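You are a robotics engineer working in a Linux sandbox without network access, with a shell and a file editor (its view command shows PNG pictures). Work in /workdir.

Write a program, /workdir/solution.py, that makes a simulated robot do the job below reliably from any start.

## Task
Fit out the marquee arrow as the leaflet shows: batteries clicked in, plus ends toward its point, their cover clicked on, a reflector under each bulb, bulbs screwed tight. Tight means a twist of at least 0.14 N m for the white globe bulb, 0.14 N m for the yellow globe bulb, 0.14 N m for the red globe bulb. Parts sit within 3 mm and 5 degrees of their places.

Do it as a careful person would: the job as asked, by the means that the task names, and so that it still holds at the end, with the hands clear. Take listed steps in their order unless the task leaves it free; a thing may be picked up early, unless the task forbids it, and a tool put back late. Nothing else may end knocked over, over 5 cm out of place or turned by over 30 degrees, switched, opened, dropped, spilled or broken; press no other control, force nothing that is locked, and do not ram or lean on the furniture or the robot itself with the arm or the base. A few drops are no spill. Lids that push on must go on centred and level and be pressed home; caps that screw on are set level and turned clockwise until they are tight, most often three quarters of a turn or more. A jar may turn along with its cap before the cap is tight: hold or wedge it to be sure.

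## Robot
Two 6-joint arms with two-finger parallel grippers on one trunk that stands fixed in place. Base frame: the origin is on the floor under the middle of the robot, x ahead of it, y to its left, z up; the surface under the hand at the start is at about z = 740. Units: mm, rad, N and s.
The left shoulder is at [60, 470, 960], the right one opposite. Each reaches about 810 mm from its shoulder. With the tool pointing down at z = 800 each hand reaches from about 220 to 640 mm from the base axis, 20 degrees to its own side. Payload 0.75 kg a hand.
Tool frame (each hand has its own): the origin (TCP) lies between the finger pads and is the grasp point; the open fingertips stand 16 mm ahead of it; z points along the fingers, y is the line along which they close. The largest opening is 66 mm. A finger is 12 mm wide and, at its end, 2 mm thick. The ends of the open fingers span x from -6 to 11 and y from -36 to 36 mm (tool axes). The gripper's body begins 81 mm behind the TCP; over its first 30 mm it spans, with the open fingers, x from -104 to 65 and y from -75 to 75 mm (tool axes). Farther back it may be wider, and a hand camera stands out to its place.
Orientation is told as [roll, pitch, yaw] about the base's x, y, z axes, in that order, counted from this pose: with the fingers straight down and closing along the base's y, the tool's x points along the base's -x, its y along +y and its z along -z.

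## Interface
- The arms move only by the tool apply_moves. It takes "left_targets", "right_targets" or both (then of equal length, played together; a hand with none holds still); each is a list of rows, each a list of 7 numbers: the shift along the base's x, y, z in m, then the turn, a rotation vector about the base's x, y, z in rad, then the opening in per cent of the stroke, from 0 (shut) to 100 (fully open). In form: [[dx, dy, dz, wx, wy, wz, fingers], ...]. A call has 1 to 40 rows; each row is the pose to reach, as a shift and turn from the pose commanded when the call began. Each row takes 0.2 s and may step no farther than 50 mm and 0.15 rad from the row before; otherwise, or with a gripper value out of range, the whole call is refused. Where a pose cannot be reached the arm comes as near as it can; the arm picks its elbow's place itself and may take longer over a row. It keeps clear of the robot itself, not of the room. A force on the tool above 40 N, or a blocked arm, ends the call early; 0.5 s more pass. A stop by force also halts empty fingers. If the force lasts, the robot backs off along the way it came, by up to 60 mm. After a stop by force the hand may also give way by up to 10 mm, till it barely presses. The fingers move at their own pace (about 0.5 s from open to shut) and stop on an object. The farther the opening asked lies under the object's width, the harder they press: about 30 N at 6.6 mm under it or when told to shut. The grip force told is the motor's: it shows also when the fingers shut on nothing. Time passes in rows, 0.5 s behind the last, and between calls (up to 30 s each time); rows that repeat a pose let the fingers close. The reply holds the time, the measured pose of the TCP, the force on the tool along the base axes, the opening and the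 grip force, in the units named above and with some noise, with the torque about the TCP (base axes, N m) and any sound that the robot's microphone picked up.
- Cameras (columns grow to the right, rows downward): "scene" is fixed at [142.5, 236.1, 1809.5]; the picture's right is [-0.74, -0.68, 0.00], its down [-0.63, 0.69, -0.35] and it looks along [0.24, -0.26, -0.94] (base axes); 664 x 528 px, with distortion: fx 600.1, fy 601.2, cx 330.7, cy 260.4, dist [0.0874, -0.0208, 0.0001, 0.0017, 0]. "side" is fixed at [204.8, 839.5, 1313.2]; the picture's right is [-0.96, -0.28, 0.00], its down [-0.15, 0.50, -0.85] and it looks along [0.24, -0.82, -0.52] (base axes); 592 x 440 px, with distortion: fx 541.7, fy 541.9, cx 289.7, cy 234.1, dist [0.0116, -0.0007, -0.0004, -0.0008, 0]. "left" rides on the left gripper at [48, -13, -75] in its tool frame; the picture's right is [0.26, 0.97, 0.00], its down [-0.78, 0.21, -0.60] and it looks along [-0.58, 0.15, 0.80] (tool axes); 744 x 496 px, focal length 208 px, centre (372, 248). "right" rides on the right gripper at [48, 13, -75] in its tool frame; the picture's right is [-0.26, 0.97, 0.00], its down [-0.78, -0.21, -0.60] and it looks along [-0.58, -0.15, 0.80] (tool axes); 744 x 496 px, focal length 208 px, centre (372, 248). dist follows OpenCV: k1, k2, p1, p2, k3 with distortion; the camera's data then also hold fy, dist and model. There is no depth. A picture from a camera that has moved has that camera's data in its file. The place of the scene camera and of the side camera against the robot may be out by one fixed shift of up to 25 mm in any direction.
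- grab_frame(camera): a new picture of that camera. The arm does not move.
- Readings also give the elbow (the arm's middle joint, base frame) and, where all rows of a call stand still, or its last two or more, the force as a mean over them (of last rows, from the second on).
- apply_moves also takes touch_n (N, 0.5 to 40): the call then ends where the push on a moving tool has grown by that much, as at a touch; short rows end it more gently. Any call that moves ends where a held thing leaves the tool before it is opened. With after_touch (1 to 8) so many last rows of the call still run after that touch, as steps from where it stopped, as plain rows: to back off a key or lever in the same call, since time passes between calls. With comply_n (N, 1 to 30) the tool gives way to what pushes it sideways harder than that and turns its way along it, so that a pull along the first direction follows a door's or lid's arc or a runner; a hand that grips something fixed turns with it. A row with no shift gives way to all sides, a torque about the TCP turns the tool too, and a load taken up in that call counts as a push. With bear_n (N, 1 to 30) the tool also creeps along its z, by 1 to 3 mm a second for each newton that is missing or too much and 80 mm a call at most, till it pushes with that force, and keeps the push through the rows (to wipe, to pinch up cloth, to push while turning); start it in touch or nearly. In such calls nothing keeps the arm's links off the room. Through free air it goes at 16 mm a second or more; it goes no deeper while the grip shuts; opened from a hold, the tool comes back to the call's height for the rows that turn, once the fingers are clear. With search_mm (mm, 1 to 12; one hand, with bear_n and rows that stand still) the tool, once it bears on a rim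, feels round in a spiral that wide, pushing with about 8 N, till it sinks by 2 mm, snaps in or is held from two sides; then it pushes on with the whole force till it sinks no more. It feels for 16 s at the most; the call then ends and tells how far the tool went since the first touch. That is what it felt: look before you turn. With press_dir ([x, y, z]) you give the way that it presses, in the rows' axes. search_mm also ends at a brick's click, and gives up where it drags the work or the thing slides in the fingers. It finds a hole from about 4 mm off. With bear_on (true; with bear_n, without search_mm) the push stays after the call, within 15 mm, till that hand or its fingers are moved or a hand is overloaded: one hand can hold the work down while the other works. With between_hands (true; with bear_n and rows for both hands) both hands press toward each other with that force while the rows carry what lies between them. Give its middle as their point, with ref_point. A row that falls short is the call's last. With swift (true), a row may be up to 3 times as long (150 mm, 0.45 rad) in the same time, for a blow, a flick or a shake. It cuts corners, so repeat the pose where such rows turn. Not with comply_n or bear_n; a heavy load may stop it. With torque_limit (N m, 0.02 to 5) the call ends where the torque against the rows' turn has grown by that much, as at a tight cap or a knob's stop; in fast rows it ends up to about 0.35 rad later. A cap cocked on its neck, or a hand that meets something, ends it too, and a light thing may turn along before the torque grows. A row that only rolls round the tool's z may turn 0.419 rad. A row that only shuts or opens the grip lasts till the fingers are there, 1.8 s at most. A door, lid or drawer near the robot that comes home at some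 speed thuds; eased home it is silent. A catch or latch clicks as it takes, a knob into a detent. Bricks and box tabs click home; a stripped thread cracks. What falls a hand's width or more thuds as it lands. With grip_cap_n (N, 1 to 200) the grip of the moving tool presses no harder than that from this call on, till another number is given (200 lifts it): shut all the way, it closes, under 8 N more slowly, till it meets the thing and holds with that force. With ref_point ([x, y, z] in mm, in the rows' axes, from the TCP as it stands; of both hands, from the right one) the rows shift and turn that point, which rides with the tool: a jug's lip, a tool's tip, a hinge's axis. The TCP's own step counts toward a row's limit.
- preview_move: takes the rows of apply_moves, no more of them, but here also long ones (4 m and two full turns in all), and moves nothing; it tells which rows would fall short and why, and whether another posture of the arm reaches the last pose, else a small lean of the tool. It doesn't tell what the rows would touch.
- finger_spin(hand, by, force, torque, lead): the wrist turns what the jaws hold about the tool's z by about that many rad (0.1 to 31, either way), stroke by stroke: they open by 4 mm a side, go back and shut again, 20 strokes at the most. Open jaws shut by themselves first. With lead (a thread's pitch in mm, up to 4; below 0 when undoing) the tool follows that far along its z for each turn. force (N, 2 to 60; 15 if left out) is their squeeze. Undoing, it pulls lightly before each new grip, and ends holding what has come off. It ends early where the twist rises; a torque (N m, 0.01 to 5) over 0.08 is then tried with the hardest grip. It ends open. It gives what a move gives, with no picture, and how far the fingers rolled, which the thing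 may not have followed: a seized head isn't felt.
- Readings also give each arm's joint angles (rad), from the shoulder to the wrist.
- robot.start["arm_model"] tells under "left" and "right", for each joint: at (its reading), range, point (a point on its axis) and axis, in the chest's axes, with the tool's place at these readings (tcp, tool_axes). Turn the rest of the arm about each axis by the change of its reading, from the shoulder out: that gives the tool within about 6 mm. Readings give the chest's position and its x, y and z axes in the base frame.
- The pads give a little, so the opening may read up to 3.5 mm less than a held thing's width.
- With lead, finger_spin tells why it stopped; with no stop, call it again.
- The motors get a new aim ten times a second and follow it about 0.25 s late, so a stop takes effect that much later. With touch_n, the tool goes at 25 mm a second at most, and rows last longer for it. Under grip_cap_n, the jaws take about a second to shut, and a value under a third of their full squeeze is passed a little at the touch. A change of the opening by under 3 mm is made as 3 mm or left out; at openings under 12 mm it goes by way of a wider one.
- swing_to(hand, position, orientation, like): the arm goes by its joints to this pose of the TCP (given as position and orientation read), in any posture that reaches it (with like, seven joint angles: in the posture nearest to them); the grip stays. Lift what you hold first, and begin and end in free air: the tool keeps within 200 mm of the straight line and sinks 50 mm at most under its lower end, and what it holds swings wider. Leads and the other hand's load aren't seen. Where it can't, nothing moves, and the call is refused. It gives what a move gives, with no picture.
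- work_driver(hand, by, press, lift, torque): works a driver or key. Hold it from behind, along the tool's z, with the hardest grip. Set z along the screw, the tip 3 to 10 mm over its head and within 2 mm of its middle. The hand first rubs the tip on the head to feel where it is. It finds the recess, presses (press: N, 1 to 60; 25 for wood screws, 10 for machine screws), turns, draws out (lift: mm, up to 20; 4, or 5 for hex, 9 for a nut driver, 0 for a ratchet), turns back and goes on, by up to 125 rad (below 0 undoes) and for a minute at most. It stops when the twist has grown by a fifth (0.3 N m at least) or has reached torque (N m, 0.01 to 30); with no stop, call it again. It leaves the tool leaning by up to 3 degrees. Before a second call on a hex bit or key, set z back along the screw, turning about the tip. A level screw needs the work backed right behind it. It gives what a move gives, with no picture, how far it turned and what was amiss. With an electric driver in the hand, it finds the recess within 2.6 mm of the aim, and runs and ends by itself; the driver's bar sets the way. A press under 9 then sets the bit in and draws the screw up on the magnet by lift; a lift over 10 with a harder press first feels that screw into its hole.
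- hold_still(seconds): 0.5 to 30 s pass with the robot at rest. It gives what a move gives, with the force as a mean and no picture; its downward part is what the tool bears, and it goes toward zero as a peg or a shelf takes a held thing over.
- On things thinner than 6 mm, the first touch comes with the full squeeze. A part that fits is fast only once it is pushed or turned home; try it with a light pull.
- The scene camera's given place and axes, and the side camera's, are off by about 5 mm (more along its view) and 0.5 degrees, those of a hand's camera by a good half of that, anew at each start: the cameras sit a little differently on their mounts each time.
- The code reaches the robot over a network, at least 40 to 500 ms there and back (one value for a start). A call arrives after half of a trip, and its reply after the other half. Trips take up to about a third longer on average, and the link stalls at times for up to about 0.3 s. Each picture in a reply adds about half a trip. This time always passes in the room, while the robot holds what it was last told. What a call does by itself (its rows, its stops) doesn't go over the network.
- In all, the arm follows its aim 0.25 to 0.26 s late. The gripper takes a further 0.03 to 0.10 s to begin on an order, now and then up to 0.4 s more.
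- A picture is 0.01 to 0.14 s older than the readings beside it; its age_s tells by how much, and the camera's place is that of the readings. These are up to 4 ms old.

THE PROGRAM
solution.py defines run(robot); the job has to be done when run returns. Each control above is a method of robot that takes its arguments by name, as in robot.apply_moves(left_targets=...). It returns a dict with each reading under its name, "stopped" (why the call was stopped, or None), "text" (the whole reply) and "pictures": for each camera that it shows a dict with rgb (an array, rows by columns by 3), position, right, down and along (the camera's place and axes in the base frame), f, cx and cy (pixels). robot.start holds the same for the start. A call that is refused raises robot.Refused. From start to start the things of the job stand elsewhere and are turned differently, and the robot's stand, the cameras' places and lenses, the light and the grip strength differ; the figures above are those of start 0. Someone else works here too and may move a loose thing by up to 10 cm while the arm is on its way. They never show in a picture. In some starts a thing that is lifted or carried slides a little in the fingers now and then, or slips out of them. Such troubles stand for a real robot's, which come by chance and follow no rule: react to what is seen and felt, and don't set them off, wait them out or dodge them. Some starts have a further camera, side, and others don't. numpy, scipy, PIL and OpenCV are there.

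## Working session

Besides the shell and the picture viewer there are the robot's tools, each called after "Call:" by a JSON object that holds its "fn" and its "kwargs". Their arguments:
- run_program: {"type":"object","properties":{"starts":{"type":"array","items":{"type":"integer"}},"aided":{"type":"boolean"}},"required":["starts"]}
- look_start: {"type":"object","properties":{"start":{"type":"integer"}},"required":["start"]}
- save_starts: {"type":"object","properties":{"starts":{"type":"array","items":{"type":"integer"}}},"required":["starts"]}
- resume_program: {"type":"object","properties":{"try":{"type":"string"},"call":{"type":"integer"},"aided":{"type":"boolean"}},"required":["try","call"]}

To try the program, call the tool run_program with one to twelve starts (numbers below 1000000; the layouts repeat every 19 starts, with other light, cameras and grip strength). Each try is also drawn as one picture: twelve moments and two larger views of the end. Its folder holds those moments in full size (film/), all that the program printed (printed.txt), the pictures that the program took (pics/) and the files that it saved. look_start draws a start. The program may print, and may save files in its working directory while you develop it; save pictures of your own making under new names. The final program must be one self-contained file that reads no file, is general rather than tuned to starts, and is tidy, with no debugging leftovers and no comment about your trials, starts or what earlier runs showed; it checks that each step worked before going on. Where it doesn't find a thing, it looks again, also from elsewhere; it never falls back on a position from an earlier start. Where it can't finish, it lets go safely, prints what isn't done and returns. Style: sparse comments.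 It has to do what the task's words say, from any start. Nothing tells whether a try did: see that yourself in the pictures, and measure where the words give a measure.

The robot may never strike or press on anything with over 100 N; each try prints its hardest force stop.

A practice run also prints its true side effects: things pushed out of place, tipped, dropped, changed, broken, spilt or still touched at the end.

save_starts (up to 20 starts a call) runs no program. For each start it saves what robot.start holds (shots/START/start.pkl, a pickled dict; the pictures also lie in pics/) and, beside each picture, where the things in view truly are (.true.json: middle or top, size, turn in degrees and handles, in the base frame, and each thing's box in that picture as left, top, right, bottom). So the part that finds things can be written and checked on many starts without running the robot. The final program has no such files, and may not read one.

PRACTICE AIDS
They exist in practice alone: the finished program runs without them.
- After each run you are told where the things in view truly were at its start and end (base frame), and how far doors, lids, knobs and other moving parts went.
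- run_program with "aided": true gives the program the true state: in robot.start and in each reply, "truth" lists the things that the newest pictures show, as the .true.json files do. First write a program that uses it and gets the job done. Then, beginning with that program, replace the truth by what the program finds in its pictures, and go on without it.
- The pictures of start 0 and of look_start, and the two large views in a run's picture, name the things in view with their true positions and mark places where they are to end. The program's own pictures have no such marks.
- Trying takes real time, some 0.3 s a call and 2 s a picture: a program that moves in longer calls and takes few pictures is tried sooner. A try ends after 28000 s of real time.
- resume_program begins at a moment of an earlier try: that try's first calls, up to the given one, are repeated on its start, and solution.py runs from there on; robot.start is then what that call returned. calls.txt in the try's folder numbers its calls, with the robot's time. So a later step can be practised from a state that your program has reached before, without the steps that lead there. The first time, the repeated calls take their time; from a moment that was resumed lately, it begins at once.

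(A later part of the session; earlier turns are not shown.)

```bash
cd /workdir; wc -l src/*.py; cat src/a_core.py
```

```text
  355 src/a_core.py
  253 src/b_see.py
   84 src/c_cal.py
  126 src/d_parts.py
  183 src/e_survey.py
  226 src/f_bench.py
  481 src/g_hand.py
  254 src/h_job.py
 1962 total
"""Fits out the marquee arrow: batteries, cover, reflectors, bulbs."""
import copy
import math
from collections import namedtuple
from functools import cached_property, lru_cache

import cv2
import numpy as np
from scipy.optimize import least_squares
from scipy.sparse import csgraph, csr_matrix
from scipy.spatial.transform import Rotation

from harness import P, checkpoint, tb  #D
cv2.setNumThreads(1)

TABLE = 740.0
UP = np.array([0.0, 0.0, 1.0])
DOWNWARD = np.diag([-1.0, 1.0, -1.0])
STROKE = 66.0
PLATE_FRONT, PLATE_TOP = 177.0, 834.0  # the plate that the arms stand on


class Trouble(Exception):
    """A step did not work."""


# ---------------------------------------------------------------- geometry

def vec(*values):
    return np.array(values, float)


def norm(v):
    return float(np.linalg.norm(v))


def unit(v):
    return v / (np.linalg.norm(v, axis=-1, keepdims=True) + 1e-12)


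def rot(v):
    return cv2.Rodrigues(np.asarray(v, float))[0]


def rotvec(R):
    return Rotation.from_matrix(R).as_rotvec()


def rot_y(a):
    c, s = math.cos(a), math.sin(a)
    return np.array([[c, 0, s], [0, 1, 0], [-s, 0, c]])


def rot_z(a):
    c, s = math.cos(a), math.sin(a)
    return np.array([[c, -s, 0], [s, c, 0], [0, 0, 1]])


def wrap(a):
    return (a + math.pi) % (2 * math.pi) - math.pi


def heading(v):
    return math.atan2(v[1], v[0])


def angle(a, b):
    return math.acos(np.clip(unit(a) @ unit(b), -1, 1))


def turn_onto(a, b):
    """The least rotation that takes direction a to direction b."""
    return rot(unit(np.cross(a, b)) * angle(a, b))


def framed(z, x):
    """The rotation with that z axis whose x axis is nearest to x."""
    y = unit(np.cross(z, x))
    return np.c_[np.cross(y, z), y, z]


class Pose:
    def __init__(self, p, R=None):
        self.p = np.array(p, float)
        self.R = np.eye(3) if R is None else R

    def __mul__(self, other):
        return Pose(self.p + self.R @ other.p, self.R @ other.R)

    def __call__(self, points):
        return np.asarray(points, float) @ self.R.T + self.p

    @property
    def inv(self):
        return Pose(-self.R.T @ self.p, self.R.T)

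    @property
    def yaw(self):
        return heading(self.R[:, 0])

    def shifted(self, d):
        return Pose(self.p + d, self.R)

    def nudged(self, x):
        return Pose(self.p + x[:3], rot(x[3:]) @ self.R)

    def minus(self, other):
        return np.r_[self.p - other.p, rotvec(self.R @ other.R.T)]


def flat(x, y, yaw, z=TABLE):
    return Pose([x, y, z], rot_z(yaw))


def pointing(p, yaw, lean=0.0):
    """Tool pose, fingers down, that leans toward its yaw about the closing line."""
    return Pose(p, rot_z(yaw) @ rot_y(-lean) @ DOWNWARD)


# -------------------------------------------------------------------- arms

class Chain:
    """Kinematics of one arm. Errors: 6 joint zeros, 3 shifts, 2 tilts, 3 lengths."""

    def __init__(self, model, chest, errors=np.zeros(14)):
        self.model, self.chest = model, chest
        points = np.array(model['point'])
        upper = points[3] - points[1]
        hand = np.array(model['tcp']) - points[5]
        side = model['axis'][0][2]
        self.signs = vec(side, 1, 1, side, 1, side)
        self.bend = math.atan2(norm(upper[:2]), upper[2]) - model['at'][1]
        self.lengths = vec(norm(upper), norm(points[5] - points[3]), norm(hand)) + errors[11:]
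        self.zeros = errors[:6]
        self.base = Pose(chest + points[1] + errors[6:9], rot(np.r_[errors[9:11], 0]))
        self.limits = np.delete(model['range'], 2, 0)

    def frames(self, q):
        q = q + self.zeros
        waist = self.base.R @ rot_z(q[0])
        elbow = self.base.p + self.lengths[0] * (waist @ rot_y(q[1] + self.bend))[:, 2]
        forearm = waist @ rot_y(q[1] + q[2]) @ rot_z(q[3])
        wrist = elbow + self.lengths[1] * forearm[:, 2]
        R = forearm @ rot_y(q[4]) @ rot_z(q[5])
        points = [self.base.p, self.base.p, elbow, wrist, wrist, wrist]
        axes = [waist[:, 2], waist[:, 1], waist[:, 1], forearm[:, 2], forearm[:, 1], R[:, 2]]
        return Pose(wrist + self.lengths[2] * R[:, 2], R), np.array(points), np.array(axes)

    def pose(self, q):
        return self.frames(q)[0]

    def jacobian(self, q):
        tool, points, axes = self.frames(q)
        return np.vstack([np.cross(axes, tool.p - points).T, axes.T])

    def span(self, tool):
        return norm(tool.p - self.lengths[2] * tool.R[:, 2] - self.base.p)

    def joints(self, tool, slack=1e-6):
        """Elbow-up joint angles; out of reach the arm is stretched toward the pose."""
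        tool = self.base.inv * tool
        a, b, c = self.lengths
        w = tool.p - c * tool.R[:, 2]
        d = min(norm(w), a + b - slack)
        q0 = heading(w)
        inner = math.acos(np.clip((a * a + d * d - b * b) / (2 * a * d), -1, 1))
        q1 = math.atan2(norm(w[:2]), w[2]) - inner - self.bend
        q2 = math.acos(np.clip((d * d - a * a - b * b) / (2 * a * b), -1, 1)) + self.bend
        M = (rot_z(q0) @ rot_y(q1 + q2)).T @ tool.R
        wrist = heading(M[:, 2]), math.acos(np.clip(M[2, 2], -1, 1)), math.atan2(M[2, 1], -M[2, 0])
        return vec(q0, q1, q2, *wrist) - self.zeros


class Arm:
    """Moves one arm in calibrated space and makes up for its joints' friction."""

    STIFFNESS = vec(150, 235, 235, 20, 20, 10)
    NOISE = vec(1.2, 2.0, 2.5, 4.0, 3.5, 4.0) * 1e-3
    SPAN = 594.0

    def __init__(self, robot, name):
        start = robot.start
        self.robot, self.name = robot, name
        self.side = 1 if name == 'left' else -1
        self.nominal = self.chain = Chain(start['arm_model'][name], np.array(start['chest position']))
        along = unit(vec(-0.5766, 0.1528 * self.side, 0.8026))
        right = unit(np.cross(np.cross(along, [0.256 * self.side, 0.9667, 0]), along))
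        self.nominal_mount = self.mount = Pose([48.2, -12.75 * self.side, -75.0],
                                               np.c_[right, np.cross(along, right), along])
        self.opening = STROKE
        self.read(start)
        self.command = Pose(self.nominal.pose(self.q).p, DOWNWARD)
        self.aim = self.nominal.joints(self.command)
        self.bias, self.play = self.aim - self.q, vec(5.5, 12.5, 8.5, 2, 1.5, 3) * 1e-3
        self.doubt = np.tile(np.diag([0.01, 0.002]) ** 2, (6, 1, 1))
        self.lost, self.heard, self.held, self.load = False, '', None, np.zeros(6)

    @property
    def tool(self):
        return self.chain.pose(self.q)

    def read(self, reply):
        def get(key):
            return np.array(reply[f'{self.name}_{key}'], float)

        turn = Rotation.from_euler('xyz', get('orientation')).as_matrix()
        self.q = self.nominal.joints(Pose(get('position'), turn @ DOWNWARD))
        self.width = float(get('width'))
        self.force, self.torque = get('wrist_force'), get('torque')
        self.reply = reply

    def reaches(self, tool, margin=0.0):
        if self.chain.span(tool) > self.SPAN - margin:
            return False
        q = self.chain.joints(tool)
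        inside = (q > self.chain.limits[:, 0] + 0.1) & (q < self.chain.limits[:, 1] - 0.1)
        if not (inside.all() and q[4] > 0.3 and abs(q[3]) < 1.5):
            return False
        if tool.p[0] > PLATE_FRONT + 160:
            return True
        points = self.nominal.pose(q)(gripper_points(STROKE))
        return not ((points[:, 0] < PLATE_FRONT + 8) & (points[:, 2] < PLATE_TOP + 8)).any()

    def line(self, q, goal, pace=45.0):
        """Joint rows of an eased straight move from the joints q."""
        start, end = self.chain.pose(q), self.chain.joints(goal, 3.0)
        change = goal.minus(start)
        lean = np.cross(start.R[:, 2], goal.R[:, 2])
        lean = unit(lean) * angle(start.R[:, 2], goal.R[:, 2])
        steps = max(norm(change[:3]) / pace, norm(change[3:]) / 0.14, np.abs(end - q).max() / 0.2)
        count = int(1.3 * steps) + 2
        rows = []
        for t in np.linspace(0, 1, count + 1)[1:]:
            s = t + 0.3 * t * t * (1 - t) * 3 - 0.3 * t * (1 - t) ** 2
            row = self.chain.joints(Pose(start.p + s * change[:3], rot(s * lean) @ start.R), 3.0)
            row[5] = q[5] + s * (end[5] - q[5])
            rows.append(row)
        return rows

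    def aims(self, rows):
        """Motor aims that lead each joint through its friction; and each joint's last way."""
        aims, last, aim, way = [], self.q, self.aim - self.load, np.zeros(6)
        for row in rows:
            moving = np.abs(row - last) > 7e-4
            way = np.where(moving, np.sign(row - last), way)
            aim = np.where(moving, row + self.bias + way * self.play, aim)
            last = np.where(moving, row, last)
            aims.append(aim)
        return aims, way

    def strain(self, q, force):
        return self.chain.jacobian(q)[:3].T @ force / 1000 / self.STIFFNESS

    def send(self, aims, opening=None, **options):
        """Plays motor aims, split to the robot's limits; returns why it stopped, if it did."""
        if opening is not None:
            self.opening = min(opening, STROKE)
        rows, last, self.heard = [], self.aim, ''
        for aim in aims:
            step = self.nominal.pose(aim).minus(self.nominal.pose(last))
            rolls = np.abs(aim - last)[:5].max() < 1e-9
            parts = int(max(norm(step[:3]) / 48, norm(step[3:]) / (0.4 if rolls else 0.145))) + 1
            rows += [last + (aim - last) * (k + 1) / parts for k in range(parts)]
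            last = aim
        while rows:
            targets = []
            for aim in rows[:40]:
                change = self.nominal.pose(aim).minus(self.command)
                if norm(change[3:]) > 2.9:
                    break
                targets.append([*(change[:3] / 1000), *change[3:], 100 * self.opening / STROKE])
            try:
                reply = self.robot.apply_moves(**{self.name + '_targets': targets}, **options)
            except self.robot.Refused as refusal:
                raise Trouble(str(refusal))
            self.aim = rows[len(targets) - 1]
            self.command = self.nominal.pose(self.aim)
            rows = rows[len(targets):]
            self.read(reply)
            self.heard += ' '.join(line for line in reply['text'].splitlines() if line.startswith('heard'))
            if reply['stopped']:
                self.resync()
                return reply['stopped']
        return None

    def resync(self):
        """Guesses the robot's commanded pose after the robot itself has changed it."""
        self.aim, self.lost, self.load = self.q + self.bias, True, np.zeros(6)
        self.command = self.nominal.pose(self.aim)

    def follow(self, rows, opening=None, force=None, **options):
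        """Moves through joint rows against a force; with none it learns the joints' sag and friction."""
        before = self.q
        aims, way = self.aims(rows)
        forces = np.broadcast_to(0 if force is None else force, (len(rows), 3))
        loads = np.array([self.strain(row, force) for row, force in zip(rows, forces)])
        self.load = loads[-1]
        stopped = self.send(aims + loads, opening, **options)
        if force is None and not stopped:
            if not self.lost and norm(self.tool.p - self.chain.pose(rows[-1]).p) > 30:
                self.resync()
                return 'the arm fell short'
            self.learn(way, np.abs(np.array(rows) - before).max(0))
        return stopped

    def learn(self, way, travel):
        if self.lost:
            self.aim, self.lost = self.q + self.bias + way * self.play, False
            self.command = self.nominal.pose(self.aim)
            self.doubt[:, 0, 0] += (2 * self.NOISE + self.play * (way == 0)) ** 2
            return
        self.doubt[:, 0, 0] += (0.25 * self.NOISE) ** 2 + (0.012 * min(travel[:5].max(), 0.4)) ** 2
        for k in np.flatnonzero(way):
            h = vec(1, way[k])
            gain = self.doubt[k] @ h / (h @ self.doubt[k] @ h + self.NOISE[k] ** 2)
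            surprise = self.aim[k] - self.q[k] - self.bias[k] - way[k] * self.play[k]
            self.bias[k] += gain[0] * surprise
            self.play[k] = max(0, self.play[k] + gain[1] * surprise)
            self.doubt[k] -= np.outer(gain, h @ self.doubt[k])

    def move(self, *goals, opening=None, pace=45.0, force=None):
        rows = [self.q]
        for goal in goals:
            rows += self.line(rows[-1], goal, pace)
        stopped = self.follow(rows[1:], opening, force)
        if stopped:
            raise Trouble(stopped)

    def settle(self, goal, within=0.6, tries=4):
        """Corrects the pose until the tool is within so many mm of the goal."""
        for _ in range(tries):
            error = self.tool.minus(goal)
            if norm(error[:3] * [1, 1, 0.5]) + 30 * norm(error[3:]) < within + 0.15:
                break
            self.move(goal, pace=12.0)

    def bear(self, q, force):
        """Presses with a force from where the joints q would put the tool."""
        self.load = self.strain(q, force)
        aim = q + self.bias + self.load
        return self.send([(self.aim + aim) / 2, aim])

    def relax(self):
        return self.bear(self.q, np.zeros(3))

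    def grip(self, opening, force=200):
        self.send([self.aim] * 2, opening, grip_cap_n=force)

    def look(self):
        picture = self.robot.grab_frame(camera=self.name)['pictures'][self.name]
        view = View(picture)
        self.q = view.q = self.nominal.joints(view.pose * self.nominal_mount.inv)
        view.arm, view.width = self, self.width
        view.pose = self.tool * self.mount
        return view
```

```bash
cd /workdir; cat src/g_hand.py
```

```text
# ---------------------------------------------------------------- handling

# point: the part's point that lies on the pads, at pad. rest: the height of its origin on the ground.
# rim: the height over its seat at which a part that misses is caught. through: below this it has entered.
Kind = namedtuple('Kind', 'model point pad width squeeze rest rim through turns')
KINDS = {'battery': Kind(battery_model, vec(0, 0, 0), vec(3, 0, 13.5), 14, 200, 7, 14, 9.5, [0]),
         'cover': Kind(cover_model, vec(0, 0, 15), vec(3, 0, 12), 10, 200, 0, 6, 4.5, [0, math.pi]),
         'reflector': Kind(reflector_model, vec(0, 0, 16), vec(2.5, 0, 8), 48, 12, 0, 18.5, 15.5, ROUND)}
KINDS.update(dict.fromkeys(BULBS, Kind(bulb_model, vec(0, 0, 0), vec(0, 0, 5), 40, 15, 18.5, 11.8, 10.4, -ROUND)))
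IN_RACK, LYING_TILT, MOST_SLANT = RACK_TOP + 25, math.radians(69), 0.68
NO_FORCE = np.zeros(3)
ORIENTATIONS = [pointing([0, 0, 0], yaw, lean).R @ rot([roll, 0, 0]) for yaw in np.radians(np.arange(0, 360, 15))
                for lean in (0, 0.15, -0.15, 0.3, -0.3, 0.45, -0.45, 0.58, -0.58, 0.68, -0.68) for roll in (0, 0.3, -0.3)]
WALL_GRIPS = [Pose(point - WALL / 2 * out + 9 * UP, R).shifted(R @ vec(-3, 0, -16) + 5 * abs(lean) * UP)
              for a, b, along, out in walls() for way in (1, -1) for lean in (0, 0.3, -0.3, 0.5, -0.5)
              for R in [pointing(a, heading(way * along), lean).R]
              for point in np.linspace(a + 20 * along, b - 20 * along, int(norm(b - a) / 18))]


def slant(tool):
    return angle(tool.R[:, 2], -UP)


def best(options, complaint):
    """The thing of least cost among (cost, thing) pairs."""
    if not options:
        raise Trouble(complaint)
    return min(options, key=lambda option: option[0])[1]


class Hand(Arm):
    """An arm that handles the parts on a bench. What it holds has its pose in the tool frame."""

    bench = None

    def park(self):
        goal = pointing([270, 560 * self.side, 1000], 0.2 * self.side)
        if norm(self.tool.p - goal.p) > 40:
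            self.travel(goal)

    def travel(self, goal, opening=None):
        """Goes up, across and down to a pose, no higher than it has to."""
        start, level = self.tool, TABLE

        def raised(pose):
            return pose.shifted(UP * max(0, level - pose.p[2]))

        if self.bench:
            points = gripper_points(round(max(self.width, opening or 0)))
            if self.held:
                points = np.vstack([points, self.held.surface])
            poses = [start] + [self.chain.pose(q) for q in self.line(self.q, goal, 12.0)]
            room = headroom(widened(self.bench.heights(), 10), poses, points)
            level = max(pose.p[2] - gap for pose, gap in zip(poses, room)) + 8
        goals = [raised(start)] * int(level > start.p[2] + 2) + [raised(goal)] + [goal] * int(level > goal.p[2])
        self.move(*goals, opening=opening)

    def rate(self, poses, heights, opening):
        """For each pose a cost that grows as room gets scarce; infinite if it is blocked or out of reach."""
        costs = np.array([0.0 if self.reaches(pose, 3) else np.inf for pose in poses])
        usable = np.flatnonzero(costs == 0)
        if len(usable):
            for margin, cost in ((2, np.inf), (5, 0.5), (9, 0.15)):
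                room = headroom(widened(heights, margin), [poses[k] for k in usable], gripper_points(round(opening)))
                costs[usable[room < 0]] += cost
        for k in usable:
            costs[k] += 0.02 * abs(self.chain.joints(poses[k])[5]) + 0.01 * max(0, self.chain.span(poses[k]) - 570)
        return costs

    def see_arrow(self, view):
        """Corrects the arrow's pose from a picture."""
        view = view.past(self.held) if self.held else view
        bench, model = self.bench, arrow_model(self.bench.fitted)
        fit = Fit([view], model, bench.arrow, [6, 6, 1, 0.003, 0.003, 0.04], (10, 6, 4, 3, 2))
        P('arrow', fit.pose.minus(bench.arrow) * [1, 1, 1, 1e3, 1e3, 1e3], fit.score, fit.count)  #D
        if fit.score < 0.45 or fit.count < 30:
            raise Trouble('the arrow is not where it was')
        bench.arrow = flat(*state_of(fit.pose), ARROW_FOOT)
        return fit.pose

    def see_held(self, view):
        """Corrects the held part's pose in the hand."""
        held, kind = self.held, KINDS[self.held.kind]
        if abs(self.width - kind.width + 1.5) > 3.5:
            raise Trouble(f'the {held.kind} is not between the fingers')
        point = held.pose(kind.point)
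        guesses = [Pose(point * [1, 0, 1], rot_y(turn)) * held.pose.shifted(-point) for turn in (0, 0.12, -0.12, 0.25, -0.25)]
        views, spread = [view.within(self.tool)], [2, 0.5, 2, 0.04, 0.08, 0.04]
        fit = Fit(views, kind.model, guesses[0], spread, (5, 3, 2, 2))
        wider = locate(views, kind.model, guesses, disc(8)[:, [0, 2, 1]], spread)
        fit = wider if wider.count > 1.15 * fit.count + 2 else fit
        P('held', fit.pose.p, fit.pose.R[:, 2], 'moved', fit.pose.minus(held.pose) * [1, 1, 1, 1e3, 1e3, 1e3], fit.score, fit.count, fit is wider)  #D
        if fit.score < 0.4:
            raise Trouble(f'the {held.kind} is not seen in the hand')
        held.pose = fit.pose
        if held.kind == 'battery':
            held.pose = Pose(fit.pose.p, framed(fit.pose.R[:, 2], UP))

    # Taking a part

    def inspect(self, part):
        """Finds a loose part's exact pose from above it."""
        kind, pose = KINDS[part.kind], part.pose
        guesses = [pose.nudged(vec(0, 0, rise, 0, 0, turn)) for rise in (0, 5, -5)
                   for turn in ((0,) if part.kind == 'reflector' else (0, 0.09, -0.09, 0.18, -0.18))]
        fit = locate([self.look()], kind.model, guesses, disc(12), [4, 4, 3, 0.03, 0.03, 0.08])
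        P('inspect', part.kind, fit.pose.p, fit.pose.R[:, 2], 'from', fit.pose.p - pose.p, fit.score, fit.count, tb(part.kind, pose.p))  #D
        if fit.score < 0.5 or fit.count < 15:
            raise Missing(part)
        part.pose = fit.pose
        if part.kind == 'battery':
            part.pose = Pose(fit.pose.p, framed(fit.pose.R[:, 2], -UP))

    def inspect_bulb(self, part):
        """Finds a bulb's globe and, from several sides unless it stands in the rack, its axis."""
        bench, views, centre = self.bench, [], part.pose.p
        ray = (centre - part.eye) / (centre - part.eye)[2]
        guesses = [Pose(centre + ray * (z - centre[2])) for z in TABLE + np.arange(18, 64, 6)]
        for _ in range(4):
            poses = [Pose(centre + 62 * UP - 5 * R[:, 2], R) for R in ORIENTATIONS]
            costs = self.rate(poses, bench.heights(), STROKE) + [slant(pose) for pose in poses]
            costs -= [min([norm(pose(self.mount.p) - view.pose.p) / 60 for view in views], default=0) for pose in poses]
            self.travel(best([option for option in zip(costs, poses) if option[0] < 9], 'a bulb is out of reach'), STROKE)
            views.append(self.look())
            fit = locate(views, globe_model, guesses, disc(3 if views[1:] else 12), [4, 4, 4, 0.01, 0.01, 0.01])
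            P('globe', fit.pose.p, 'from', fit.pose.p - centre, fit.score, fit.count, tb(part.kind, centre))  #D
            if fit.score < 0.5 or fit.count < 15:
                raise Missing(part)
            centre, guesses = fit.pose.p, [fit.pose]
            part.pose, ground = Pose(centre), bench.ground_at(centre)
            if ground == RACK_TOP and abs(centre[2] - IN_RACK) < 3:
                return
            if views[1:]:
                axis, score = bulb_axis(views, centre)
                P('axis', axis, math.degrees(angle(axis, UP)), score)  #D
                if score > 5 * len(views) + 2 or (score > 9 and len(views) == 4):
                    guess = Pose(centre, turn_onto(UP, axis))
                    part.pose = Fit(views, bulb_model, guess, [1, 1, 1, 0.08, 0.08, 0.08], (3, 2, 2)).pose
                    return
        if centre[2] - ground < 28:
            raise Trouble('the base of a bulb is not seen')

    def grasps(self, part):
        """Costs and tool poses for gripping a loose part."""
        kind, axes = KINDS[part.kind], part.pose.R
        if part.kind in BULBS:
            turns = [R for R in ORIENTATIONS if abs(R[:, 1] @ axes[:, 2]) < 0.4]
        else:
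            level = axes @ LYING.R.T if part.kind == 'battery' else axes
            turns = [level @ pointing(UP, yaw, lean).R for lean in (0, 0.15, -0.15, 0.3, -0.3, 0.45, -0.45)
                     for yaw in (ROUND[::2] if part.kind == 'reflector' else (0, math.pi))]
        poses = [Pose(part.pose(kind.point) - R @ kind.pad, R) for R in turns]
        costs = self.rate(poses, self.bench.heights(part), kind.width + 12)
        return [(cost + slant(pose) ** 2, pose) for cost, pose in zip(costs, poses) if cost < np.inf]

    def placings(self, held, seat, heights):
        """Costs and tool poses for a held part in a seat, for each turn of it that fits."""
        kind = KINDS[held.kind]
        poses = [seat * Pose([0, 0, 0], rot_z(turn)) * held.pose.inv for turn in kind.turns]
        clear = UP * (kind.rim if held.kind == 'battery' else 0)
        return self.rate([pose.shifted(clear) for pose in poses], heights, kind.width + 8), poses

    def grasp_for(self, part, seat):
        """The best grasp from which a part can go straight into its seat, or None."""
        heights, options = self.bench.heights(part), []
        for cost, tool in self.grasps(part):
            held = Part(part.kind, tool.inv * part.pose)
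            if part.kind in BULBS:
                base = -held.pose.R[:, 2]
                if angle(base, UP) > MOST_SLANT or (base[0] < 0.1 and angle(part.pose.R[:, 2], UP) > 0.1):
                    continue
                cost += 1.5 * angle(base, UP) ** 2 + 0.5 * abs(base[1])
            options.append((cost, tool, held))
        found = []
        for cost, tool, held in sorted(options, key=lambda option: option[0])[:60]:
            if found and cost > min(total for total, _ in found):
                break
            if part.kind in BULBS:
                extra = 0 if len(self.stroke(held, seat, heights)) > 5 else np.inf
            else:
                extra = self.placings(held, seat, heights)[0].min()
            found += [(cost + extra, tool)] * bool(extra < np.inf)
        return best(found, None) if found else None

    def take(self, part, seat):
        """Picks a part up; tells whether it is held so that it can go into its seat."""
        kind = KINDS[part.kind]
        opening = kind.width + 14

        def choose():
            tool = self.grasp_for(part, seat)
            return tool or best(self.grasps(part), f'a {part.kind} cannot be gripped'), tool is not None

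        if part.kind in BULBS:
            self.inspect_bulb(part)
        else:
            self.travel(choose()[0].shifted(40 * UP), STROKE)
            self.inspect(part)
        tool, direct = choose()
        P('grasp', tool.p, 'slant', slant(tool), 'axis in hand', tool.R.T @ part.pose.R[:, 2], direct)  #D
        self.travel(tool.shifted(40 * UP), opening)
        self.move(tool.shifted(8 * UP))
        fit = Fit([self.look()], kind.model, part.pose, [3, 3, 2, 0.02, 0.02, 0.02], (6, 4, 3, 2))
        P('near', fit.pose.p - part.pose.p, fit.score, fit.count)  #D
        if fit.score < 0.4:
            raise Missing(part)
        tool, part.pose = tool.shifted(fit.pose.p - part.pose.p), fit.pose
        self.move(tool, pace=12.0)
        self.settle(tool, 0.9)
        self.grip(0, kind.squeeze)
        P('gripped', self.width, self.reply[self.name + '_grasp_force'], self.tool.minus(tool)[:3])  #D
        self.bench.loose.remove(part)
        if abs(self.width - kind.width + 1.5) > 3.5:
            self.grip(opening)
            raise Trouble(f'the fingers missed the {part.kind}')
        self.held = Part(part.kind, self.tool.inv * part.pose)
        self.move(self.tool.shifted(28 * UP))
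        self.see_held(self.look())
        return direct

    # Putting it in or down

    def let_go(self, wider=8):
        self.relax()
        self.grip(self.width + wider)
        self.held = None

    def put_down(self, seat=None):
        """Lays the held part on free ground; a bulb so that it can be taken for its seat from there."""
        bench, held, kind = self.bench, self.held, KINDS[self.held.kind]
        heights = bench.heights()
        free = (widened(heights, 44) + widened(-heights, 44) < 1) & (bench.inside > 40) & (heights < TRAY_FLOOR + 0.5)
        spots = lifted(GRID[::12, ::12][free[::12, ::12]], TABLE)
        spots = sorted(spots, key=lambda spot: norm((spot - self.tool.p)[:2]) - 60 * (bench.ground_at(spot) - TABLE))
        resting = LYING_TILT if held.kind in BULBS else math.pi / 2 * (held.kind == 'battery')
        tilts = np.array([abs(angle(R @ held.pose.R[:, 2], UP) - resting) for R in ORIENTATIONS])
        turns = [(2 * tilt, R) for tilt, R in zip(tilts, ORIENTATIONS) if tilt < tilts.min() + 0.15]
        options, tried = [], 0
        for spot in spots:
            lowest = [(held.surface @ R[2]).min() for _, R in turns]
            poses = [Pose([*(spot - R @ held.pose.p)[:2], bench.ground_at(spot) - low], R) for (_, R), low in zip(turns, lowest)]
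            costs = self.rate(poses, heights, kind.width + 12) + [cost + slant(pose) ** 2 for (cost, _), pose in zip(turns, poses)]
            ways = set()
            for k in np.argsort(costs)[:np.isfinite(costs).sum()]:
                part = Part(held.kind, poses[k] * held.pose)
                way = round(heading(part.pose.R[:, 2]) / 0.8)
                if way not in ways:
                    ways.add(way)
                    tried += 1
                    if held.kind in BULBS:
                        part.pose = Pose(part.pose.p, rot_z(heading(part.pose.R[:, 2])) @ rot_y(LYING_TILT))
                    options.append((costs[k] + 9 * (seat is not None and not self.grasp_for(part, seat)), (poses[k], part)))
            if tried > 60 or any(cost < 9 for cost, _ in options):
                break
        tool, part = best(options, f'there is no room to put the {held.kind} down')
        P('put down', tool.p, slant(tool), (tool.R @ held.pose.R)[:, 2], tried, min(cost for cost, _ in options))  #D
        self.travel(tool.shifted(20 * UP))
        self.move(tool, pace=12.0, force=NO_FORCE)
        self.let_go(14)
        self.move(self.tool.shifted(40 * UP))
        part.eye = part.pose.p + UP
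        bench.loose.append(part)

    def aim_at(self, k):
        """From over seat k: the seat's pose and the tool's pose for it, both as a new picture has them."""
        view = self.look()
        self.see_held(view)
        seen = self.see_arrow(view)
        local = self.bench.seat(self.held.kind, k)
        seat = Pose(seen(local.p), self.bench.arrow.R @ local.R)
        return seat, self.placing(seat, True)

    def placing(self, seat, near=False):
        """The tool's pose that puts the held part in a seat; with near, the one closest to its present pose."""
        heights = self.bench.heights()
        costs, poses = self.placings(self.held, seat, heights)
        if near:
            tool = min(poses, key=lambda pose: norm(pose.minus(self.tool)[3:]))
            if self.chain.span(tool) > self.SPAN + 5 or slant(tool) > MOST_SLANT + 0.15:
                raise Trouble('the seat is out of reach')
            return tool
        if self.held.kind in BULBS:
            return best([(0, pose) for pose in self.stroke(self.held, seat, heights)[:1]], 'the socket is out of reach')
        return best([option for option in zip(costs, poses) if option[0] < np.inf], 'the seat is out of reach')

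    def enter(self, k):
        """Lowers the held part past the rim of seat k, trying beside the aim where it is caught."""
        kind = KINDS[self.held.kind]
        tool = self.placing(self.bench.arrow * self.bench.seat(self.held.kind, k))
        self.travel(tool.shifted((kind.rim + 14) * UP))
        seat, tool = self.aim_at(k)
        for n in range(24):
            if n % 3 == 0:
                self.move(tool.shifted((kind.rim + 3) * UP), pace=15.0)
                seat, tool = self.aim_at(k)
            beside = tool.shifted(rot_z(2.4 * n)[:, 0] * 0.55 * math.sqrt(max(0, n - 2)))
            if n % 3:
                self.move(beside.shifted((kind.rim + 2) * UP), pace=12.0)
            self.settle(beside.shifted((kind.rim + 2) * UP), 0.5)
            self.move(beside.shifted((kind.through - 2.5) * UP), pace=4.0, force=NO_FORCE)
            P('peck', n, self.bench.arrow.R.T @ (self.tool(self.held.pose.p) - seat.p), self.tool.R.T @ (self.tool(self.held.pose.p) - seat.p), self.force, self.heard)  #D
            if self.over(seat) < kind.through:
                return seat, tool
        raise Trouble(f'the {self.held.kind} does not go in')

    def over(self, seat):
        """The held part's height over its seat."""
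        return (self.tool(self.held.pose.p) - seat.p)[2]

    def click_in(self, k):
        seat, tool = self.enter(k)
        for force in range(4, 36, 4):
            if self.heard:
                break
            self.bear(self.chain.joints(tool.shifted(self.over(seat) * UP)), -force * UP)
            P('press', force, self.tool(self.held.pose.p) - seat.p, self.force, self.heard)  #D
        if not self.heard:
            raise Trouble(f'the {self.held.kind} does not click')
        self.let_go(6)

    def set_in(self, k):
        seat, tool = self.enter(k)
        self.move(self.tool.shifted((0.5 - self.over(seat)) * UP), pace=6.0, force=NO_FORCE)
        P('set', self.tool(self.held.pose.p) - seat.p, self.force)  #D
        if self.over(seat) > 4:
            raise Trouble('the reflector sticks on its socket')
        self.let_go()

    def seated(self, name, k):
        """Whether a picture shows a part in its seat."""
        view = self.look()
        seat = self.see_arrow(view) * self.bench.seat(name, k)
        model = globe_model if name in BULBS else KINDS[name].model
        fit = Fit([view], model, seat, [2, 2, 3, 0.06, 0.06, 0.06], (5, 3, 2, 2))
        error = fit.pose.minus(seat)
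        P('seated', name, k, error * [1, 1, 1, 1e3, 1e3, 1e3], fit.score, fit.count, tb(name, seat.p))  #D
        return fit.score > 0.45 and norm(error[:3]) < 2.8 and angle(fit.pose.R[:, 2], seat.R[:, 2]) < 0.08

    # Screwing a bulb in

    def stroke(self, held, seat, heights):
        """The longest run of tool poses that turns a held bulb clockwise in its socket."""
        costs, poses = self.placings(held, seat, heights)
        runs = [[]]
        for cost, pose in zip(np.tile(costs, 2), poses * 2):
            if cost == np.inf:
                runs.append([])
            else:
                runs[-1].append(pose)
        return max(runs, key=len)[:len(poses) - 3]

    def turn(self, seat):
        """One clockwise stroke from where the tool is; tells how far it turned."""
        step, start, heights = ROUND[1] / 1.25, self.tool, widened(self.bench.heights(), 2)
        axis, rows = Pose(start(self.held.pose.p)), [self.q]
        while len(rows) < 45:
            turned = step * len(rows)
            pose = axis * Pose(-UP * PITCH * turned / (2 * math.pi), rot_z(-turned)) * axis.inv * start
            q = self.chain.joints(pose)
            blocked = headroom(heights, [pose], gripper_points(KINDS[self.held.kind].width + 8))[0] < 0
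            if blocked or not self.reaches(pose, -5) or np.abs(q - rows[-1]).max() > 0.5:
                break
            rows.append(q)
        if len(rows) < 2:
            raise Trouble('there is no room to turn the bulb')
        before, stopped = self.q, self.follow(rows[1:], force=-3.5 * UP, torque_limit=0.2)
        P('turn', len(rows) * step, self.q[5] - before[5], self.tool(self.held.pose.p) - seat.p, self.force, self.torque, self.width, self.heard)  #D
        if stopped and 'torque' not in stopped:
            raise Trouble(stopped)
        return stopped

    def regrip(self, name, k, height):
        """Takes a bulb that stands in its socket from straight above, at the start of a stroke."""
        bench, kind = self.bench, KINDS[name]
        held = Part(name, Pose(kind.pad, DOWNWARD))
        seat = bench.arrow * bench.seat(name, k)
        run = self.stroke(held, seat, bench.heights())
        tool = best([(0, pose) for pose in run[:1]], 'the socket is out of reach').shifted(height * UP)
        if slant(self.tool) > 0.04:
            self.move(self.tool.shifted(40 * UP))
            self.travel(tool.shifted(40 * UP), kind.width + 14)
            self.move(tool)
        else:
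            self.follow([np.r_[self.q[:5], self.chain.joints(tool)[5]]])
        view = self.look()
        seat = self.see_arrow(view) * bench.seat(name, k)
        fit = Fit([view], globe_model, Pose(seat.p + height * UP), [2, 2, 2, 0.01, 0.01, 0.01], (8, 5, 3, 2))
        P('regrip', fit.pose.p - seat.p, fit.score, fit.count, tb(name, seat.p))  #D
        if fit.score < 0.5:
            raise Trouble('the bulb is not in its socket')
        centre = vec(*seat.p[:2], fit.pose.p[2])
        tool = tool.shifted(centre - tool(kind.pad))
        self.settle(tool, 0.6)
        self.grip(0, kind.squeeze)
        self.held = Part(name, self.tool.inv * Pose(centre))
        return seat

    def screw_in(self, k):
        name = self.held.kind
        seat, _ = self.enter(k)
        if self.over(seat) < THREAD - 2.5:
            raise Trouble('the bulb finds no thread')
        idle = []
        for _ in range(9):
            stopped = self.turn(seat)
            twist = self.torque[2]
            if (stopped or twist > 0.22) and self.over(seat) < 2.5:
                if self.tighten(np.median(idle or [0.12])):
                    return self.let_go(14)
            else:
                idle.append(twist)
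            height = self.over(seat)
            self.let_go(16)
            seat = self.regrip(name, k, height)
        raise Trouble('the bulb does not get tight')

    def tighten(self, idle):
        """Twists on until the torque is well over what the wrist needs by itself."""
        for _ in range(10):
            twist = self.torque[2] - idle
            P('tighten', twist, idle, self.q[5], self.heard)  #D
            if twist > 0.21:
                return True
            if self.aim[5] > self.chain.limits[5, 1] - 0.03:
                break
            self.send([self.aim + vec(0, 0, 0, 0, 0, 0.01)] * 2)
        return False

    # Sliding the arrow

    def pull(self, arrows):
        """The best grip on a wall for sliding the arrow through these poses: merit, grip and the poses it serves."""
        bench, points = self.bench, gripper_points(14)
        loads = [drag_load(before, after) for before, after in zip(arrows, arrows[1:])]
        grips = [grip for grip in WALL_GRIPS if self.reaches(arrows[0] * grip, 6)]
        if not grips:
            return 0, None, []
        costs = self.rate([arrows[0] * grip for grip in grips], bench.heights(walls=False), 14)
        around, options = widened(bench.heights(arrow=False), 4), [(0, None, [])]
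        for cost, grip in zip(costs, grips):
            tools, levers = [arrows[0] * grip], []
            for arrow, (force, moment) in zip(arrows[1:] if cost < np.inf else [], loads):
                lever = abs(moment - np.cross(grip.p, force)[2])
                tool = arrow * grip
                if (np.maximum(np.array(levers + [lever]) - 60, 0).sum() > 120 or not self.reaches(tool, 6)
                        or abs(self.chain.joints(tool)[5] - self.chain.joints(tools[-1])[5]) > 1):
                    break
                tools.append(tool)
                levers.append(lever)
            if levers:
                count = int(np.argmin(np.r_[headroom(around, tools[1:], points) > 0, False]))
                merit = count / (1 + np.mean(levers) / 200 + 0.3 * cost + 0.3 * slant(grip))
                options.append((merit, grip, arrows[1:count + 1]))
        return max(options, key=lambda option: option[0])

    def slide(self, grip, arrows):
        """Pinches a wall and slides the arrow through the poses."""
        bench = self.bench
        self.travel((bench.arrow * grip).shifted(30 * UP), 30)
        self.see_arrow(self.look())
        tool = bench.arrow * grip
        self.move(tool.shifted(15 * UP), opening=14)
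        self.move(tool, pace=12.0)
        self.settle(tool, 1.5)
        self.grip(0)
        P('pinch', self.width, self.tool.minus(tool)[:3], tb('arrow'))  #D
        if not 0.3 < self.width < 6:
            self.grip(14)
            raise Trouble('the fingers missed the wall')
        grip = bench.arrow.inv * self.tool
        rows = [self.chain.joints(arrow * grip, 3.0) for arrow in arrows]
        forces = [3.5 * after.R @ drag_load(before, after)[0] for before, after in zip([bench.arrow] + arrows, arrows)]
        stopped = self.follow(rows, force=forces)
        bench.arrow = flat(*state_of(self.tool * grip.inv), ARROW_FOOT)
        P('slid', state_of(bench.arrow), 'for', state_of(arrows[-1]), self.tool.minus(arrows[-1] * grip), self.force, self.torque, self.width)  #D
        self.let_go(12)
        self.move(self.tool.shifted(45 * UP))
        if stopped:
            raise Trouble(stopped)
```

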